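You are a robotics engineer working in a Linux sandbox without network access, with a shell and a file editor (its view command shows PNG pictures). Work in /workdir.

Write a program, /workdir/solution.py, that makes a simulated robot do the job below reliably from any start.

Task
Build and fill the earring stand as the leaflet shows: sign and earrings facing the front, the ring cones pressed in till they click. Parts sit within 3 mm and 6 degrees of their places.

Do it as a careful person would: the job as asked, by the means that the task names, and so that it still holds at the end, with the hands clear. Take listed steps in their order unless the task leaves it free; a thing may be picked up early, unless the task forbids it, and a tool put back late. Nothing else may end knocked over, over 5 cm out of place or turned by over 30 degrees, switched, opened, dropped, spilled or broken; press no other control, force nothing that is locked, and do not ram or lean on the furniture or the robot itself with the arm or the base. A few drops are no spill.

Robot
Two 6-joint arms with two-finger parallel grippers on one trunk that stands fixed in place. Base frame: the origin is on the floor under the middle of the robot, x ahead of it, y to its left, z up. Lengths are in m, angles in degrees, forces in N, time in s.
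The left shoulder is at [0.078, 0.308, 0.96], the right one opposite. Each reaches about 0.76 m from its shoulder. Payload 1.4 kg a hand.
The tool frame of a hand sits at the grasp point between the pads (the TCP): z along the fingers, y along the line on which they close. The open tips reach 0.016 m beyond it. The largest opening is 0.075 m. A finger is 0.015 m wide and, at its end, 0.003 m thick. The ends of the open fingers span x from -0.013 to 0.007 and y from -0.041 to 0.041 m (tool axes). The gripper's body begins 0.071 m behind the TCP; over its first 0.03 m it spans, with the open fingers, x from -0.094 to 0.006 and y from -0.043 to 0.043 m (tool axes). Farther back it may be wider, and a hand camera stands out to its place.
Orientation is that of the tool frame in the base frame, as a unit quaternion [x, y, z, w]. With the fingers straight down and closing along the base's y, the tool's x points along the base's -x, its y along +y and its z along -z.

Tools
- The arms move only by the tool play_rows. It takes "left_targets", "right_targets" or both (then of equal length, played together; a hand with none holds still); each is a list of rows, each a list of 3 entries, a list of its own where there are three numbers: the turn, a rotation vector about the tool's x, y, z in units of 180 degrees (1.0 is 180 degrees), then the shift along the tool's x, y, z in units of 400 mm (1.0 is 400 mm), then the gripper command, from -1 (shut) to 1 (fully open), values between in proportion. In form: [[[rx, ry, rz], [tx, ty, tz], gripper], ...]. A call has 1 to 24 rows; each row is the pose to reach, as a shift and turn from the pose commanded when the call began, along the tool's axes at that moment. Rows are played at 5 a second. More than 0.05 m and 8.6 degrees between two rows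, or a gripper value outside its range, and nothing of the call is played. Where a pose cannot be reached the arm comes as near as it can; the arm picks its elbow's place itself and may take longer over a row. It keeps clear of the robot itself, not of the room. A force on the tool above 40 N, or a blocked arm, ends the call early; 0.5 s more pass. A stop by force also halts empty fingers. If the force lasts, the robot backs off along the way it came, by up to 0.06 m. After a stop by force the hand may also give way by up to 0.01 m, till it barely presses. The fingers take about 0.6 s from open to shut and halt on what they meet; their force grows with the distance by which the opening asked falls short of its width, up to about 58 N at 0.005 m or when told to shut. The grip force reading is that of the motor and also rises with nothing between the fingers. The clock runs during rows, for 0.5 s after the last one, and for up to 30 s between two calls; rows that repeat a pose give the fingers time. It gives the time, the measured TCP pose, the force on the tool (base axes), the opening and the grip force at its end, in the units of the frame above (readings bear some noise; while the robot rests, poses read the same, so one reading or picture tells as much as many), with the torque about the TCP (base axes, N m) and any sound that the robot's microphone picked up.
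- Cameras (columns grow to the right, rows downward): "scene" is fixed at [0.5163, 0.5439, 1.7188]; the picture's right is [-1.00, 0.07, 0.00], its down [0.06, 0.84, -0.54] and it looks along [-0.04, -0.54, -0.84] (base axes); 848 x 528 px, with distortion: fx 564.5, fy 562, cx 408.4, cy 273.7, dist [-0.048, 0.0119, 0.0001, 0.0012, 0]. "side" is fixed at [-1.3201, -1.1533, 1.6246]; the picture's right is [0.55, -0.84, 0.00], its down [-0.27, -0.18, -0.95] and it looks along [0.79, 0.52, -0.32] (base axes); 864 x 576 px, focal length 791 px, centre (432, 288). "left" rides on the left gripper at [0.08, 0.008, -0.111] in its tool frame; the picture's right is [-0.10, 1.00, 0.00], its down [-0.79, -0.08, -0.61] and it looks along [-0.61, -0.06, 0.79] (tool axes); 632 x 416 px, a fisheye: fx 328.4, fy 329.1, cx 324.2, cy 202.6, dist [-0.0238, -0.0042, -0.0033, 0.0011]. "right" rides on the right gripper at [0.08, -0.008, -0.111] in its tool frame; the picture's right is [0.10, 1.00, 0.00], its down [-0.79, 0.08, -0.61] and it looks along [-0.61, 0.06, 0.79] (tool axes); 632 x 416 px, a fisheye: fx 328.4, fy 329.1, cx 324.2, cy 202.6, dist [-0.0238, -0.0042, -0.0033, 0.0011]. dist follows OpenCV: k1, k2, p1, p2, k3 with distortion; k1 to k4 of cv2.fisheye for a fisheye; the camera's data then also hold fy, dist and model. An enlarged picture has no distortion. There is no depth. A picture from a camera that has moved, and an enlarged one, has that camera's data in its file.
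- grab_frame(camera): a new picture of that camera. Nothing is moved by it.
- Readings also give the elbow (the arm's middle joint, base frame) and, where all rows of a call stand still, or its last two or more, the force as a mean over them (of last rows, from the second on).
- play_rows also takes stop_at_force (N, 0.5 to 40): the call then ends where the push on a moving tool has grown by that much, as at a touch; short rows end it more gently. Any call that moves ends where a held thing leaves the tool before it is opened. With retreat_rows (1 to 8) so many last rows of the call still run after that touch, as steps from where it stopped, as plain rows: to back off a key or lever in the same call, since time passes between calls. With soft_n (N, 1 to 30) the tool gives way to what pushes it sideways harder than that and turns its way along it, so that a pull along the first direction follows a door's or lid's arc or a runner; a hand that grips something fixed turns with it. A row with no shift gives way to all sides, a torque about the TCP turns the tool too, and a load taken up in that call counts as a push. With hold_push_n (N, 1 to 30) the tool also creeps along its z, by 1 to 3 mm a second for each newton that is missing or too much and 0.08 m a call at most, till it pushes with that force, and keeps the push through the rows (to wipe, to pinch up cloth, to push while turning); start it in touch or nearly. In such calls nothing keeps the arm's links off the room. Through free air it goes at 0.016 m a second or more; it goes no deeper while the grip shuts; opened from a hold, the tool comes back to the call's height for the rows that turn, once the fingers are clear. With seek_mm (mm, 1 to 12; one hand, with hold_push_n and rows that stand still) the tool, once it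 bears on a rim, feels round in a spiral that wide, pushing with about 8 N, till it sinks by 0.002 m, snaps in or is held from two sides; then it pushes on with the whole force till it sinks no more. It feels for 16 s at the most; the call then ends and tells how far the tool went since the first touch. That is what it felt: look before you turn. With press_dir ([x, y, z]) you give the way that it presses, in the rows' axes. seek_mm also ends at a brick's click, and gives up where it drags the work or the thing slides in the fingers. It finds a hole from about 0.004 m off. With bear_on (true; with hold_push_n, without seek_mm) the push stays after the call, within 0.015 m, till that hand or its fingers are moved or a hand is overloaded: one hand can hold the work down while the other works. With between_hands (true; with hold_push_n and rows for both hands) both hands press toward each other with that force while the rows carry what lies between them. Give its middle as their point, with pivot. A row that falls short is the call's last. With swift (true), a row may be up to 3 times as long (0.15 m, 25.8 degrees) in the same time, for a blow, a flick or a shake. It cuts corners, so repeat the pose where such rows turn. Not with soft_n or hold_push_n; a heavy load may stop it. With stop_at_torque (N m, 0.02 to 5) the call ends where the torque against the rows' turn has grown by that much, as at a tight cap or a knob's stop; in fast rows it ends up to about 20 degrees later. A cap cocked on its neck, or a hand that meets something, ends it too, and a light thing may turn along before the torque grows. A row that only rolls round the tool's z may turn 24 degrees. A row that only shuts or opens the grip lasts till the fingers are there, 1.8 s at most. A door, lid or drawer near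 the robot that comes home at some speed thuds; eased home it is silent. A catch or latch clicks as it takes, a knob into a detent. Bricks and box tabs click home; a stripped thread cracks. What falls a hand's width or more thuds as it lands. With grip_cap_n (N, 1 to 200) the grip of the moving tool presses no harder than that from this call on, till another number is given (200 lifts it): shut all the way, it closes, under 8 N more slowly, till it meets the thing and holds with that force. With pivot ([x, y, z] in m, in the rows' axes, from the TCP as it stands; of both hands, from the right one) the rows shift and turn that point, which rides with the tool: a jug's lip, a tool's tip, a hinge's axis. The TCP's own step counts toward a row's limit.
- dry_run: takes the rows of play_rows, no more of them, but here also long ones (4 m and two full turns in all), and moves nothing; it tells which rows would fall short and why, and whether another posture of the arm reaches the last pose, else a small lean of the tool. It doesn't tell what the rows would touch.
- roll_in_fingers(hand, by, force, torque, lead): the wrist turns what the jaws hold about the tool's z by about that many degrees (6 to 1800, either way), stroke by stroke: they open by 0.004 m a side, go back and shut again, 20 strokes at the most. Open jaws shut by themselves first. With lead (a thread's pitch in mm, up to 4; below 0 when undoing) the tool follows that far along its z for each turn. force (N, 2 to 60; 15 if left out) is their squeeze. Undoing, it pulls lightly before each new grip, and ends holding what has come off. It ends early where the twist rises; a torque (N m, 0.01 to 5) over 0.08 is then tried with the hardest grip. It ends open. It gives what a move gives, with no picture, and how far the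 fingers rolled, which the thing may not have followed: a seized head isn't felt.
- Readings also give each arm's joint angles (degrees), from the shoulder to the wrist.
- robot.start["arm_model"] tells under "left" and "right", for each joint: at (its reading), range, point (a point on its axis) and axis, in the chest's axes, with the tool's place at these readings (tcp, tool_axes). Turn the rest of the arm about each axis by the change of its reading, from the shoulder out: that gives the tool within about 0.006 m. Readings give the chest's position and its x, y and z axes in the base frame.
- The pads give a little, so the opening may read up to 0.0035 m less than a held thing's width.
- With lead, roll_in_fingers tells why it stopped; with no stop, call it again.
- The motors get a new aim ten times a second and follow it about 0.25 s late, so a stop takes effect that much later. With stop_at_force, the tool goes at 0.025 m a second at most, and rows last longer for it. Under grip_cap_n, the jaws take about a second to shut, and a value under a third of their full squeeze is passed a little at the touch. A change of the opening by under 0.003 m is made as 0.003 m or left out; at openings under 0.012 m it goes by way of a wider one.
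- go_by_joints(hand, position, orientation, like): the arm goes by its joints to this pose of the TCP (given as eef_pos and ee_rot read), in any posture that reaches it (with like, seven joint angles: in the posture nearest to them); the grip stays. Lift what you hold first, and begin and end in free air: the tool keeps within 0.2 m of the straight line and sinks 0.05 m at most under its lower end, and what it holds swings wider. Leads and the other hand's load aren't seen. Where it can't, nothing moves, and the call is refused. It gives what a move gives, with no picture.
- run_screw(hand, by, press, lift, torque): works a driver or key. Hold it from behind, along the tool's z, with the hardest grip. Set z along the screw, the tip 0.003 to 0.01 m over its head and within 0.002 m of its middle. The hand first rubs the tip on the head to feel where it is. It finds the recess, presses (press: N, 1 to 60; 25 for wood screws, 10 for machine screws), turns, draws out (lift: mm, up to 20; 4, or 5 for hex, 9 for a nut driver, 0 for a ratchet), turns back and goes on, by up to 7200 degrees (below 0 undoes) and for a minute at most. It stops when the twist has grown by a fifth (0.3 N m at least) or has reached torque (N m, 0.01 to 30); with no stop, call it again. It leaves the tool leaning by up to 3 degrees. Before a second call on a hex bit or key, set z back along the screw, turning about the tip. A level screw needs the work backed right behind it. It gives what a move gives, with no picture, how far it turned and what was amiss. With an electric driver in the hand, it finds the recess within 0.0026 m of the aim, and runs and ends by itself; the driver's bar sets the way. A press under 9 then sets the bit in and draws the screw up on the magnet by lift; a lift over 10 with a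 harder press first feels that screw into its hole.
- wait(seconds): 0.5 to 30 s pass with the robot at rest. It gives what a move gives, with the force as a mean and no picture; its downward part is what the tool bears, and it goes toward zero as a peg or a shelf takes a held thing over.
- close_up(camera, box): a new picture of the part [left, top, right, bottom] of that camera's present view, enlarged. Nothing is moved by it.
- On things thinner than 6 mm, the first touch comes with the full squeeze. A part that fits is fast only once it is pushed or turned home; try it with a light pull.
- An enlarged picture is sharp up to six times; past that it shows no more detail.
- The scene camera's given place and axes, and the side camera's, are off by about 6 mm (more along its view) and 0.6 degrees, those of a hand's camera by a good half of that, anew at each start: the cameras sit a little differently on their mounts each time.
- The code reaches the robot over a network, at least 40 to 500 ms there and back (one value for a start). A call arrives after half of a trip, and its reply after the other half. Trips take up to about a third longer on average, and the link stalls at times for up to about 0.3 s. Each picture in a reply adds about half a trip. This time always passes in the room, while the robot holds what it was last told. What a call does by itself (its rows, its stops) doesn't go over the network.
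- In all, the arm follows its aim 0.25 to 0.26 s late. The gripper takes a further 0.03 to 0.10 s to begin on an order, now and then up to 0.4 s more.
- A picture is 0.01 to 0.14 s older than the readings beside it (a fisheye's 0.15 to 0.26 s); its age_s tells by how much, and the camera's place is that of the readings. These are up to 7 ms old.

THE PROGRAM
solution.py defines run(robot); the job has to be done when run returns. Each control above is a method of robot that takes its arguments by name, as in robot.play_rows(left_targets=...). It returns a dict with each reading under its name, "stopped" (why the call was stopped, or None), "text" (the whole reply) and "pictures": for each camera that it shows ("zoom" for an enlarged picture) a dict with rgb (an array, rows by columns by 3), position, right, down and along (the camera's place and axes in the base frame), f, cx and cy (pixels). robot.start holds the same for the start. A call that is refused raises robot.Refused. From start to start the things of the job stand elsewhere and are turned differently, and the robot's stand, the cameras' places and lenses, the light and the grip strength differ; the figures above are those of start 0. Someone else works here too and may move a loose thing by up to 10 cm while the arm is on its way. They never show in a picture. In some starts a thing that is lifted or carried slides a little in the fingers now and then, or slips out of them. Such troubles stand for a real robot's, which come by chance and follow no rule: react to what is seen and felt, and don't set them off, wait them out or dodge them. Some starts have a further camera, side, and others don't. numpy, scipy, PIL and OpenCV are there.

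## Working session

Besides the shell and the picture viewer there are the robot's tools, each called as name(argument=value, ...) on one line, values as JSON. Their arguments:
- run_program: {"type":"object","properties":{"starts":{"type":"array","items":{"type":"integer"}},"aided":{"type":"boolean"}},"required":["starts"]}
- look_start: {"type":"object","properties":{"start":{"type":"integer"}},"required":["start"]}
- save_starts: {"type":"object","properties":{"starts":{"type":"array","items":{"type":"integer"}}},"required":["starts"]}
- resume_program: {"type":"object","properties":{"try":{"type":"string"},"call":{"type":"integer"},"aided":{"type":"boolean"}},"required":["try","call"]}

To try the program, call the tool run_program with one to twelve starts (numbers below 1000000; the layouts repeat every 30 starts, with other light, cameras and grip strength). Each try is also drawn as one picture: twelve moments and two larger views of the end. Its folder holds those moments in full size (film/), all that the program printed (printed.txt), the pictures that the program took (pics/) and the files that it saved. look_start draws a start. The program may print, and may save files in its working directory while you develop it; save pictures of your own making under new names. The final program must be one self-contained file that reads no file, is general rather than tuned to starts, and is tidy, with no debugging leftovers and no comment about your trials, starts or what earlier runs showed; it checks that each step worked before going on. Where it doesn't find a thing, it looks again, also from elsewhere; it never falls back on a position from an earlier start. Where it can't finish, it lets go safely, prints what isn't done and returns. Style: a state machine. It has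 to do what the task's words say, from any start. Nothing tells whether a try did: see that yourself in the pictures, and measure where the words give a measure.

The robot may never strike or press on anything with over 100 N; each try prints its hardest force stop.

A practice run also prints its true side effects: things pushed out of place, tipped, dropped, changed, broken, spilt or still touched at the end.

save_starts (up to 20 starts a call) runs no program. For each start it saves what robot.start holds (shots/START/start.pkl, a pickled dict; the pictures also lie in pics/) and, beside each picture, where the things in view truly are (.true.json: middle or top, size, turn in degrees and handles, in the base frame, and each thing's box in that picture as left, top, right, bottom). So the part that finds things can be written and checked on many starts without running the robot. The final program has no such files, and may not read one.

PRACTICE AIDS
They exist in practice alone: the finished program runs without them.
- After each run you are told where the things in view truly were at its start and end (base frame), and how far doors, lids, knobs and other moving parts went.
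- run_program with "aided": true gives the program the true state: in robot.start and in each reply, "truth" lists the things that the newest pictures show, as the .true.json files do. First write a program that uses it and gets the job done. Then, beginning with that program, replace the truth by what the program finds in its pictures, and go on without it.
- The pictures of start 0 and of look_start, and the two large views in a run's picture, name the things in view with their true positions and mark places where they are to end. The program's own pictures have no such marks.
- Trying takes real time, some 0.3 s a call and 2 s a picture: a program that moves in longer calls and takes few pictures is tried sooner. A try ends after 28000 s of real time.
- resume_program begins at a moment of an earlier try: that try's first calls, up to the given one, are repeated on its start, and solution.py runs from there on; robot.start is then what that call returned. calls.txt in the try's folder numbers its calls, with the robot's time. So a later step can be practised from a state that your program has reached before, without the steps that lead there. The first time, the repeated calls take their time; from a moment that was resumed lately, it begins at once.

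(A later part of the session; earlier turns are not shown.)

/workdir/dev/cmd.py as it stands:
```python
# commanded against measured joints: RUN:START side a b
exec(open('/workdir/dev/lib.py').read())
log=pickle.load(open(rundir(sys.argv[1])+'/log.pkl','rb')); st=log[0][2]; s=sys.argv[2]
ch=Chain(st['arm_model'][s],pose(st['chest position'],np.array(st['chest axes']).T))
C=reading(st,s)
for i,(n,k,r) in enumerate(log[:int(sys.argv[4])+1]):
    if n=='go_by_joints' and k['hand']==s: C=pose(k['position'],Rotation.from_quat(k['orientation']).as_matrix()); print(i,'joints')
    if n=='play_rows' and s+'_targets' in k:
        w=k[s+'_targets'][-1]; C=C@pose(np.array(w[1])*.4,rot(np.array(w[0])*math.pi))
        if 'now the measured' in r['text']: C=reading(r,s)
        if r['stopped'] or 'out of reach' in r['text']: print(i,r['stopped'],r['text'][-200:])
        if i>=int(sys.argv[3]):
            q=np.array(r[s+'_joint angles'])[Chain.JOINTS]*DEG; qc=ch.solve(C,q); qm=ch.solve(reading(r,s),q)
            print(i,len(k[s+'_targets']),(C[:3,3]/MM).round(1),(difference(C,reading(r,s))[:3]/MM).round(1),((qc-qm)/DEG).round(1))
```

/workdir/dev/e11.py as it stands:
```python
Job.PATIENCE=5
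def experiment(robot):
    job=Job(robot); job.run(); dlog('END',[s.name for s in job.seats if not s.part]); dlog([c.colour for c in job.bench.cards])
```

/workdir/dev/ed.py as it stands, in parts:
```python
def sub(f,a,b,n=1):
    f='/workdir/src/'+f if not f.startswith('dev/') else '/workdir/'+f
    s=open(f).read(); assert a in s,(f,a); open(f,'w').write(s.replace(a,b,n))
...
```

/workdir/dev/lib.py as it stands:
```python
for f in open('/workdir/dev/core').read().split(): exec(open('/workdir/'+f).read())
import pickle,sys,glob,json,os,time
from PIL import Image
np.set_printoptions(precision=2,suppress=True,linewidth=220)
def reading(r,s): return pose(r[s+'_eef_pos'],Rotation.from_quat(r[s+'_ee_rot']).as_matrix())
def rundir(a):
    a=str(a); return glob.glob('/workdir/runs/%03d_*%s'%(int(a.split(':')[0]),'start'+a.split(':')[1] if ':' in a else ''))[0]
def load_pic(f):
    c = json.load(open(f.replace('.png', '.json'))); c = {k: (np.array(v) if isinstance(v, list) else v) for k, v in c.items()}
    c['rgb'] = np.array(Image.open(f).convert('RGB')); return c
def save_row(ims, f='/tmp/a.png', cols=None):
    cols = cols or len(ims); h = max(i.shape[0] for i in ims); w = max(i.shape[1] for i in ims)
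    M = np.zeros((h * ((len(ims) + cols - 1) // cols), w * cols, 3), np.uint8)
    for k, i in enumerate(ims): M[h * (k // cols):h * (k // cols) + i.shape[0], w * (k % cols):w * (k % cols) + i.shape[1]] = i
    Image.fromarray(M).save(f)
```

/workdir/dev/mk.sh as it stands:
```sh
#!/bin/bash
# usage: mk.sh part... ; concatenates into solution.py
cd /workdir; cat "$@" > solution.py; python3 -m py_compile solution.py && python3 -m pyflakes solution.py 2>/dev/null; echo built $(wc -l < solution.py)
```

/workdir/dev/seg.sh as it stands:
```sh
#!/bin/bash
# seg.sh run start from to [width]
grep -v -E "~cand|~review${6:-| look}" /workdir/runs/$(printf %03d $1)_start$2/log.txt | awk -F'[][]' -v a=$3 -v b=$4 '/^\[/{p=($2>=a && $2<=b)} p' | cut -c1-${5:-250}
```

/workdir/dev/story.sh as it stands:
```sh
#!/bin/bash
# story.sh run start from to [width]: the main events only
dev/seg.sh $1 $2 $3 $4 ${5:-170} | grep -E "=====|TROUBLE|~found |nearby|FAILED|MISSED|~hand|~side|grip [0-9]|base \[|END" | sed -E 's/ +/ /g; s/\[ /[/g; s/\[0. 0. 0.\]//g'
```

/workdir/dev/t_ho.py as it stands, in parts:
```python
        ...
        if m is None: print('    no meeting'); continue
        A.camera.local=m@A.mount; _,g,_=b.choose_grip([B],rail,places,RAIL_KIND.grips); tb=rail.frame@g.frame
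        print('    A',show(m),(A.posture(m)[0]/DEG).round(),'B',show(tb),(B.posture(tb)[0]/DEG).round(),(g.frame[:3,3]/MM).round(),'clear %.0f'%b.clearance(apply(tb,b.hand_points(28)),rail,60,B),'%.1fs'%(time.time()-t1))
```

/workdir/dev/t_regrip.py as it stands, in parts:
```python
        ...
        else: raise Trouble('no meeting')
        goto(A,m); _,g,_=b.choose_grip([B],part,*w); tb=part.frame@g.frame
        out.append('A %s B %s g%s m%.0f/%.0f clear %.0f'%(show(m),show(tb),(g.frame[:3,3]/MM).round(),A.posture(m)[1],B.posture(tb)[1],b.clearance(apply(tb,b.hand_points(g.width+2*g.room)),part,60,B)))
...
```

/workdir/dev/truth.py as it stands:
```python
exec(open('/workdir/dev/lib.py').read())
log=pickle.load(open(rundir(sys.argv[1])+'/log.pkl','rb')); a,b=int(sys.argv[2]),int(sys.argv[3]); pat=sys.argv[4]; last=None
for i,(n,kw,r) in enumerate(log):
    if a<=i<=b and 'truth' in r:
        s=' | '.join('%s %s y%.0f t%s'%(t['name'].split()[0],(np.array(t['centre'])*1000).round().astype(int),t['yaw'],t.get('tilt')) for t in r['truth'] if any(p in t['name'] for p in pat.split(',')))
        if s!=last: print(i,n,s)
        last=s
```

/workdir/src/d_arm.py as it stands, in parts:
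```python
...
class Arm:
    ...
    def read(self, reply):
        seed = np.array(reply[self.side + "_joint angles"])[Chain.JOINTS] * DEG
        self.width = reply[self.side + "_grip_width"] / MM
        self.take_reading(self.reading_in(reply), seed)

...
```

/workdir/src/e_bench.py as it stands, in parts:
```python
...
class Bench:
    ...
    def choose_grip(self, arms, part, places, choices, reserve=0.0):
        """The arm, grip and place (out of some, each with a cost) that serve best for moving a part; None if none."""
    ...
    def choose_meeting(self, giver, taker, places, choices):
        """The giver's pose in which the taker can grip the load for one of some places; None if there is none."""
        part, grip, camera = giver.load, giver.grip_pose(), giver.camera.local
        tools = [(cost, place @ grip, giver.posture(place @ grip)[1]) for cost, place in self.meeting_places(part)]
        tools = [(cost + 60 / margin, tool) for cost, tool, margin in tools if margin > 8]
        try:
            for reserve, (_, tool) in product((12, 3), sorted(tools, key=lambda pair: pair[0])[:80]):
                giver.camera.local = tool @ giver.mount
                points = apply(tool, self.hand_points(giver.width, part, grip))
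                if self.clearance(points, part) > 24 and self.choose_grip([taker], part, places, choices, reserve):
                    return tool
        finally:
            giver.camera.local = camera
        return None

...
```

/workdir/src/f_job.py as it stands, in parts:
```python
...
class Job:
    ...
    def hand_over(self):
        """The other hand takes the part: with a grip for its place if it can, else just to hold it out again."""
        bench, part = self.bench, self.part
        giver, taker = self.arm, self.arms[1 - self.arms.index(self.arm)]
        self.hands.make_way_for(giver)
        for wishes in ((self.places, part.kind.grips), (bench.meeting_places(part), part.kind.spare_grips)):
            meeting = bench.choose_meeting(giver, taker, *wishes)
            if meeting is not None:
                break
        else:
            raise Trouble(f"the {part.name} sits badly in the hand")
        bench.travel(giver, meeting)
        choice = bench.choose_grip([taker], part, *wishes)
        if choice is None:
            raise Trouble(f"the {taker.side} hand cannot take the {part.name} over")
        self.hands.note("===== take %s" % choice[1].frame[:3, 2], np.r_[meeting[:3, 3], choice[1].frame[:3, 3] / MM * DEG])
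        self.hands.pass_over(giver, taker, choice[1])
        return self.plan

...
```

```bash
cd /workdir; cat > /tmp/e.py <<'E'
exec(open('/workdir/dev/ed.py').read())
sub('e_bench.py','''for reserve, (_, tool) in product((12, 3), sorted(tools, key=lambda pair: pair[0])[:80]):''','''for _, tool in sorted(tools, key=lambda pair: pair[0])[:100]:''')
sub('e_bench.py','''choices, reserve):''','''choices, reserve=6):''')
sub('f_job.py','''bench.choose_grip([taker], part, *wishes)''','''bench.choose_grip([taker], part, *wishes, reserve=3)''')
E
python3 /tmp/e.py; awk 'length>120' src/e_bench.py; sed -i 's/places,RAIL_KIND.grips); tb/places,RAIL_KIND.grips,3); tb/' dev/t_ho.py; sed -i 's/choose_grip(\[B\],part,\*w)/choose_grip([B],part,*w,3)/' dev/t_regrip.py; python3 dev/t_ho.py | grep -v pick & python3 dev/t_regrip.py "right cheek" 5 37;  python3 dev/t_regrip.py "sign" 5 -25; wait;  dev/mk.sh $(cat dev/core) src/dev.py dev/e18.py
```

```text
5 37.0 hand_overr | A [380. -22. 924.] z[ 0. 0.97 -0.26] B [380. 59. 939.] z[-0. -0.97 -0.26] g[129. 0. 85.] m22/20 clear 45 | self 164 self 189 | hand_overl | A [377. 59. 959.] z[ 0.2 -0.82 -0.54] B [394. -14. 913.] z[ 0.25 0.67 -0.7 ] g[56. 0. 36.] m22/20 clear 21 | self 61 self 64 | fit_inr 15s
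5 -25.0 hand_overl | A [364. 41. 969.] z[ 0.55 -0.52 -0.66] B [372. -70. 959.] z[ 0.49 0.64 -0.59] g[ 0. -70. 33.] m22/24 clear 10 | self 61 self 35 | hand_overr | A [372. -70. 959.] z[ 0.49 0.64 -0.59] B [370. 45. 962.] z[ 0.36 -0.83 -0.43] g[ 0. 45. 36.] m24/25 clear 58 | self 111 self 102 | fit_inl 19s
    A [323. -42. 954.] z[ 0.53 -0.78 -0.34] [ 60.   3. 148. -41.  94. -85.] B [382.  -2. 959.] z[ 0.14  0.56 -0.81] [34. 21. 89. 42. 67.  0.] [ 0.  0. 21.] clear 33 2.5s
    A [323. -42. 954.] z[ 0.53 -0.78 -0.34] [ 60.   3. 148. -41.  94. -85.] B [382.  -2. 959.] z[ 0.14  0.56 -0.81] [34. 21. 89. 42. 67.  0.] [ 0.  0. 21.] clear 33 2.5s
    A [323.  42. 954.] z[ 0.78  0.53 -0.34] [ 54.   2. 149. -40. 108.  93.] B [368.  17. 959.] z[ 0.01 -0.47 -0.88] [34. 26. 79. 57. 68. -4.] [ 0. 20. 21.] clear 5 4.7s
    A [422. -57. 954.] z[ 0.53  0.78 -0.34] [ 30.   3. 148. -39.  66. -95.] B [354.  31. 959.] z[ 0.14 -0.56 -0.81] [ 33.  12. 100.  40.  67.  -1.] [ 0. 40. 21.] clear 39 3.6s
    A [329. -70. 954.] z[ 0.93  0.17 -0.34] [ 66.   0. 147. -24. 141. -60.] B [343.   0. 959.] z[-0.26 -0.64 -0.72] [ 34.  27.  81.  61.  47. -44.] [ 0.  0. 21.] clear 21 4.0s
    A [310. -11. 954.] z[ 0.17  0.93 -0.34] [ 26.   6. 141. -26.  41.  62.] B [380.   3. 959.] z[ 0.64 -0.26 -0.72] [ 45.   7. 111.  20. 105.  46.] [ 0.  0. 21.] clear 12 2.1s
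    A [310. -11. 954.] z[ 0.17  0.93 -0.34] [ 26.   6. 141. -26.  41.  62.] B [380.   3. 959.] z[ 0.64 -0.26 -0.72] [ 45.   7. 111.  21. 105.  46.] [ 0.  0. 21.] clear 12 2.3s
    A [329. -70. 954.] z[ 0.93  0.17 -0.34] [ 66.  -0. 147. -24. 141. -60.] B [343.   0. 959.] z[-0.26 -0.64 -0.72] [ 34.  27.  81.  61.  47. -44.] [ 0.  0. 21.] clear 21 4.2s
built 2201
```

run_program(starts=[229,230,232,233], aided=true)

```text
start 229: the program ran to its end; ended at 1157 s after 550 calls; force stops 0; side effects: none; picture: runs/037_start229/film.png
truly, at the start (base frame, m): stepped cheek middle [0.538, 0.29, 0.843], turned -90.0 degrees; stepped cheek middle [0.538, 0.345, 0.843], turned -90.0 degrees; slotted card rail middle [0.327, 0.34, 0.763], turned -83.0 degrees; slotted card rail middle [0.375, 0.1, 0.763], turned -90.0 degrees; slotted card rail middle [0.407, -0.224, 0.763], turned -72.0 degrees; earring sign middle [0.525, 0.455, 0.777], turned 0.0 degrees; red earring card middle [0.472, -0.239, 0.783], turned -90.0 degrees; blue earring card middle [0.472, -0.167, 0.783], turned -90.0 degrees; green earring card middle [0.472, -0.095, 0.783], turned -90.0 degrees; green earring card middle [0.527, -0.095, 0.783], turned -90.0 degrees; red earring card middle [0.527, -0.239, 0.783], turned -90.0 degrees; blue earring card middle [0.527, -0.167, 0.783], turned -90.0 degrees; blue earring card middle [0.582, -0.167, 0.783], turned -90.0 degrees; green earring card middle [0.582, -0.095, 0.783], turned -90.0 degrees; red earring card middle [0.582, -0.239, 0.783], turned -90.0 degrees; ring cone middle [0.505, 0.4, 0.787], turned -90.0 degrees
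truly, at the end (base frame, m): stepped cheek middle [0.444, -0.01, 0.847], turned -90.0 degrees; stepped cheek middle [0.444, 0.186, 0.847], turned -90.0 degrees; slotted card rail middle [0.338, 0.372, 0.763], turned -90.0 degrees; slotted card rail middle [0.467, 0.088, 0.85], turned 90.0 degrees; slotted card rail middle [0.429, 0.088, 0.822], turned -90.0 degrees; earring sign middle [0.5, 0.088, 0.928], turned -90.0 degrees; red earring card middle [0.472, -0.239, 0.783], turned -90.0 degrees; blue earring card middle [0.472, -0.167, 0.783], turned -90.0 degrees; green earring card middle [0.472, -0.095, 0.783], turned -90.0 degrees; green earring card middle [0.527, -0.095, 0.783], turned -90.0 degrees; red earring card middle [0.527, -0.239, 0.783], turned -90.0 degrees; blue earring card middle [0.527, -0.167, 0.783], turned -90.0 degrees; blue earring card middle [0.582, -0.167, 0.783], turned -90.0 degrees; green earring card middle [0.582, -0.095, 0.783], turned -90.0 degrees; red earring card middle [0.582, -0.239, 0.783], turned -90.0 degrees; ring cone middle [0.505, 0.4, 0.787], turned -90.0 degrees
hand_over: the fingers did not close on the rail
The earring stand is built and filled.

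start 230: the program ran to its end; ended at 1178 s after 531 calls; force stops 0; side effects: none; picture: runs/037_start230/film.png
truly, at the start (base frame, m): stepped cheek middle [0.538, 0.09, 0.843], turned -90.0 degrees; stepped cheek middle [0.538, 0.145, 0.843], turned -90.0 degrees; slotted card rail middle [0.37, 0.165, 0.763], turned -90.0 degrees; slotted card rail middle [0.354, -0.15, 0.763], turned -118.0 degrees; slotted card rail middle [0.43, -0.502, 0.763], turned 98.0 degrees; earring sign middle [0.525, 0.255, 0.777], turned 0.0 degrees; red earring card middle [0.472, -0.439, 0.783], turned -90.0 degrees; blue earring card middle [0.472, -0.367, 0.783], turned -90.0 degrees; green earring card middle [0.472, -0.295, 0.783], turned -90.0 degrees; green earring card middle [0.527, -0.295, 0.783], turned -90.0 degrees; red earring card middle [0.527, -0.439, 0.783], turned -90.0 degrees; blue earring card middle [0.527, -0.367, 0.783], turned -90.0 degrees; blue earring card middle [0.582, -0.367, 0.783], turned -90.0 degrees; green earring card middle [0.582, -0.295, 0.783], turned -90.0 degrees; red earring card middle [0.582, -0.439, 0.783], turned -90.0 degrees; ring cone middle [0.505, 0.2, 0.787], turned -90.0 degrees
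truly, at the end (base frame, m): stepped cheek middle [0.441, -0.165, 0.847], turned -90.0 degrees; stepped cheek middle [0.439, 0.031, 0.847], turned -89.0 degrees; slotted card rail middle [0.425, -0.067, 0.822], turned -90.0 degrees; slotted card rail middle [0.463, -0.067, 0.85], turned -90.0 degrees; slotted card rail middle [0.43, -0.503, 0.763], turned 98.0 degrees; earring sign middle [0.496, -0.066, 0.928], turned -90.0 degrees; red earring card middle [0.472, -0.439, 0.783], turned -90.0 degrees; blue earring card middle [0.472, -0.367, 0.783], turned -90.0 degrees; green earring card middle [0.472, -0.295, 0.783], turned -90.0 degrees; green earring card middle [0.527, -0.295, 0.783], turned -90.0 degrees; red earring card middle [0.527, -0.439, 0.783], turned -90.0 degrees; blue earring card middle [0.527, -0.367, 0.783], turned -90.0 degrees; blue earring card middle [0.582, -0.367, 0.783], turned -90.0 degrees; green earring card middle [0.582, -0.295, 0.783], turned -90.0 degrees; red earring card middle [0.582, -0.439, 0.783], turned -90.0 degrees; ring cone middle [0.505, 0.2, 0.787], turned -90.0 degrees
fetch: the rail is not where it was
The earring stand is built and filled.

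start 232: the program ran to its end; ended at 973 s after 459 calls; force stops 0; side effects: none; picture: runs/037_start232/film.png
truly, at the start (base frame, m): stepped cheek middle [0.538, 0.09, 0.843], turned -90.0 degrees; stepped cheek middle [0.538, 0.145, 0.843], turned -90.0 degrees; slotted card rail middle [0.342, 0.157, 0.763], turned 93.0 degrees; slotted card rail middle [0.375, -0.1, 0.763], turned -90.0 degrees; slotted card rail middle [0.385, -0.365, 0.763], turned -90.0 degrees; earring sign middle [0.525, 0.255, 0.777], turned 0.0 degrees; red earring card middle [0.472, -0.439, 0.783], turned -90.0 degrees; blue earring card middle [0.472, -0.367, 0.783], turned -90.0 degrees; green earring card middle [0.472, -0.295, 0.783], turned -90.0 degrees; green earring card middle [0.527, -0.295, 0.783], turned -90.0 degrees; red earring card middle [0.527, -0.439, 0.783], turned -90.0 degrees; blue earring card middle [0.527, -0.367, 0.783], turned -90.0 degrees; blue earring card middle [0.582, -0.367, 0.783], turned -90.0 degrees; green earring card middle [0.582, -0.295, 0.783], turned -90.0 degrees; red earring card middle [0.582, -0.439, 0.783], turned -90.0 degrees; ring cone middle [0.505, 0.2, 0.787], turned -90.0 degrees
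truly, at the end (base frame, m): stepped cheek middle [0.446, -0.165, 0.847], turned -90.0 degrees; stepped cheek middle [0.445, 0.031, 0.847], turned -90.0 degrees; slotted card rail middle [0.428, -0.376, 0.763], turned -90.0 degrees; slotted card rail middle [0.468, -0.067, 0.85], turned 91.0 degrees; slotted card rail middle [0.431, -0.068, 0.822], turned -89.0 degrees; earring sign middle [0.501, -0.067, 0.928], turned -89.0 degrees; red earring card middle [0.472, -0.439, 0.783], turned -90.0 degrees; blue earring card middle [0.472, -0.367, 0.783], turned -90.0 degrees; green earring card middle [0.472, -0.295, 0.783], turned -90.0 degrees; green earring card middle [0.527, -0.295, 0.783], turned -90.0 degrees; red earring card middle [0.527, -0.439, 0.783], turned -90.0 degrees; blue earring card middle [0.527, -0.367, 0.783], turned -90.0 degrees; blue earring card middle [0.582, -0.367, 0.783], turned -90.0 degrees; green earring card middle [0.582, -0.295, 0.783], turned -90.0 degrees; red earring card middle [0.582, -0.439, 0.783], turned -90.0 degrees; ring cone middle [0.505, 0.2, 0.787], turned -90.0 degrees
The earring stand is built and filled.

start 233: the program ran to its end; ended at 1113 s after 475 calls; force stops 0; side effects: none; picture: runs/037_start233/film.png
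truly, at the start (base frame, m): stepped cheek middle [0.538, 0.19, 0.843], turned -90.0 degrees; stepped cheek middle [0.538, 0.245, 0.843], turned -90.0 degrees; slotted card rail middle [0.389, 0.182, 0.763], turned 79.0 degrees; slotted card rail middle [0.37, -0.117, 0.763], turned -107.0 degrees; slotted card rail middle [0.44, -0.414, 0.759], turned -170.0 degrees; earring sign middle [0.525, 0.355, 0.777], turned 0.0 degrees; red earring card middle [0.472, -0.339, 0.783], turned -90.0 degrees; blue earring card middle [0.472, -0.267, 0.783], turned -90.0 degrees; green earring card middle [0.472, -0.195, 0.783], turned -90.0 degrees; green earring card middle [0.527, -0.195, 0.783], turned -90.0 degrees; red earring card middle [0.527, -0.339, 0.783], turned -90.0 degrees; blue earring card middle [0.527, -0.267, 0.783], turned -90.0 degrees; blue earring card middle [0.582, -0.267, 0.783], turned -90.0 degrees; green earring card middle [0.582, -0.195, 0.783], turned -90.0 degrees; red earring card middle [0.582, -0.339, 0.783], turned -90.0 degrees; ring cone middle [0.505, 0.3, 0.787], turned -90.0 degrees
truly, at the end (base frame, m): stepped cheek middle [0.441, -0.083, 0.847], turned -90.0 degrees; stepped cheek middle [0.44, 0.113, 0.847], turned -90.0 degrees; slotted card rail middle [0.426, 0.015, 0.822], turned 90.0 degrees; slotted card rail middle [0.464, 0.015, 0.85], turned 90.0 degrees; slotted card rail middle [0.44, -0.414, 0.759], turned -170.0 degrees; earring sign middle [0.497, 0.016, 0.928], turned -90.0 degrees; red earring card middle [0.472, -0.339, 0.783], turned -90.0 degrees; blue earring card middle [0.472, -0.267, 0.783], turned -90.0 degrees; green earring card middle [0.472, -0.195, 0.783], turned -90.0 degrees; green earring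 card middle [0.527, -0.195, 0.783], turned -90.0 degrees; red earring card middle [0.527, -0.339, 0.783], turned -90.0 degrees; blue earring card middle [0.527, -0.267, 0.783], turned -90.0 degrees; blue earring card middle [0.582, -0.267, 0.783], turned -90.0 degrees; green earring card middle [0.582, -0.195, 0.783], turned -90.0 degrees; red earring card middle [0.582, -0.339, 0.783], turned -90.0 degrees; ring cone middle [0.505, 0.3, 0.787], turned -90.0 degrees
The earring stand is built and filled.
```

```bash
cd /workdir; cp -r src old/src_037; dev/story.sh 37 229 0 200 200 | head -30; dev/mk.sh $(cat dev/core) src/dev.py dev/e11.py
```

```text
[19] ~found rail 122.72 [374. 95. 762.] [0. -1. 0.] 
[19] ~found rail 84.55 [407. -229. 761.] [0. -0. 18.] 
[19] ~found rail 71.61 [325. 335. 762.] [0. -1. 7.] 
[19] ===== park rail left [0. -0.34 -0.94] [379.5 370. 751.3] [0. 0. 28.]
[22] ~nearby 110 rail 112.14 [373. 96. 762.] [-0. 1. 0.] 
[33] grip 15.1 [-0.7 1.3 -0.9] [0.1 0.2 -0.1]
[49] ===== plan rail left [0. -0.34 -0.94] [382.7 -2.7 939.7] [0. -100. 21.]
[52] ~nearby 64 rail 64.92 [324. 335. 762.] [1. 1. 7.] 
[60] grip 15.1 [0.1 0.6 -0.4] [-0.2 -0.3 -0.1]
[66] ===== take [0.91 -0.42 -0. ] [305.6 -65.4 957.6] [-12. 55. 11.]
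[69] ~side rail -41.48 [385. 6. 938.] [-44. 17. 129.] 
[74] grip 0.0 [3.7 -2.8 0.2] [1. 0.4 -0.6]
[74] TROUBLE the fingers did not close on the rail  
[94] ===== take [0.91 -0.42 -0. ] [305.6 -65.4 957.6] [-12. 55. 11.]
[97] ~side rail -40.71 [386. 5. 942.] [-45. 17. 129.] 
[102] grip 20.9 [-0.7 0.6 0.4] [0.9 1. 0.1]
[109] ===== take [0. 0.34 -0.94] [324.3 -12. 954.3] [0. 0. 21.]
[112] ~side rail -44.48 [376. -4. 941.] [-18. -15. -88.] 
[120] grip 15.1 [-0.9 0.6 2.8] [-0.5 -0. -0.1]
[136] ===== draw_base base left [0.42 0. -0.91] [419.7 83.1 770.3] [-10. 113.2 8. ]
[140] ~nearby 107 base 106.86 [525. 95. 761.] [-0. 0. 0.] 
[148] grip 23.0 [-0.6 0.5 -1. ] [-0.2 -0.1 -0.1]
[163] base [2. 0.1 0. ] [0. 0. -0.2]
[163] ===== fit_in cheek left [0.67 0. -0.74] [372.8 -14.8 770.3] [64. 0. 36.]
[171] grip 5.0 [-1.2 -0.3 -0.5] [-0.1 0. 0.1]
[177] ===== take [-0.94 0. -0.34] [380.1 -7.8 910.1] [129. 0. 85.]
[189] grip 5.4 [-1.2 -0.8 -1. ] [-0.1 -0.2 -0.1]
[196] ===== take [0.67 0. -0.74] [379.9 -129.3 958.1] [64. 0. 36.]
built 2176
```

```bash
cd /workdir; dev/seg.sh 37 229 60 103 200 NONE | grep -v "~review" | cut -c1-200;  python3 dev/truth.py 37:229 64 78 rail; python3 dev/cmd.py 37:229 right 66 75; grep -o "look0[0-9]* r" runs/037_start229/log.txt | head -20 | tr '\n' ' '
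```

```text
[60]    grip 15.1 [ 0.1  0.6 -0.4] [-0.2 -0.3 -0.1]
[62]    lifted [ 1.4  0.5 12.3] [-0.1 -0.4  0.2]
[65]      look018 l 0.73/631 cam 1.0 0.2 rail 0.74/340 moved 0.8 0.6 0.2s
[66]    ===== take [ 0.91 -0.42 -0.  ] [305.6 -65.4 957.6] [-12.  55.  11.]
[69]      look019 r 0.72/1135 cam 4.2 1.2 tray 0.77/223 moved 5.5 1.1 0.9s
[69]       ~side rail -41.48 [385.   6. 938.] [-44.  17. 129.] 
[72]      look020 r 0.73/953 cam 1.2 0.3 tray 0.83/206 moved 1.3 0.3 0.3s
[72]    hover [-1.2  1.9  2.5] [-0.3 -0.2  0.6]
[74]    grip 0.0 [ 3.7 -2.8  0.2] [ 1.   0.4 -0.6]
[74]    TROUBLE the fingers did not close on the rail [0. 0. 0.] [0. 0. 0.]
[83]      look021 r 0.73/677 cam 0.4 0.2  0.2s
[85]      look022 r 0.73/476 cam 0.9 0.1  0.1s
[89]      look023 l 0.69/756 cam 0.6 0.1  0.2s
[92]      look024 l 0.71/572 cam 0.7 0.2  0.1s
[94]    ===== take [ 0.91 -0.42 -0.  ] [305.6 -65.4 957.6] [-12.  55.  11.]
[97]      look025 r 0.71/1138 cam 1.0 0.2 tray 0.76/228 moved 6.1 1.3 0.8s
[97]       ~side rail -40.71 [386.   5. 942.] [-45.  17. 129.] 
[100]      look026 r 0.73/968 cam 0.9 0.1 tray 0.86/207 moved 0.9 0.3 0.3s
[100]    hover [0.  0.8 1.5] [-0.4  0.   0.3]
[102]    grip 20.9 [-0.7  0.6  0.4] [0.9 1.  0.1]
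64 grab_frame slotted [328 340 786] y-83 t1 | slotted [382 375 763] y-90 t0 | slotted [ 407 -224  763] y-72 t0
66 play_rows slotted [387  11 939] y-135 t37 | slotted [382 375 763] y-90 t0 | slotted [ 407 -224  763] y-72 t0
67 play_rows slotted [387  10 939] y-135 t38 | slotted [382 375 763] y-90 t0 | slotted [ 407 -224  763] y-72 t0
70 play_rows slotted [387  10 940] y-135 t38 | slotted [382 375 763] y-90 t0 | slotted [ 407 -224  763] y-72 t0
73 play_rows slotted [384  14 936] y-135 t36 | slotted [382 375 763] y-90 t0 | slotted [ 407 -224  763] y-72 t0
75 play_rows slotted [384  14 935] y-135 t36 | slotted [382 375 763] y-90 t0 | slotted [ 407 -224  763] y-72 t0
67 22 [ 364.3  -53.7 1018.7] [-0.3  1.6 -0.4] [ 0.1  0.2  0.  -0.2 -0.4  0.2]
70 19 [371.3 -49.7 968.2] [ 0.5 -0.8 -3. ] [-0.2  0.4  0.3 -0.3 -0.3  0.1]
73 8 [355.2 -35.4 946.6] [-4.4  2.8 -2.4] [ 0.6 -0.1  0.8 -0.7 -0.   0.5]
74 4 [355.2 -35.4 946.6] [-2.8  1.6 -3.2] [ 0.6 -0.2  0.6 -0.4  0.9  0.3]
look002 r look003 r look004 r look019 r look020 r look021 r look022 r look025 r look026 r look027 r look042 r look043 r look044 r look045 r look058 r look059 r look060 r look077 r look078 r look079 r 
```

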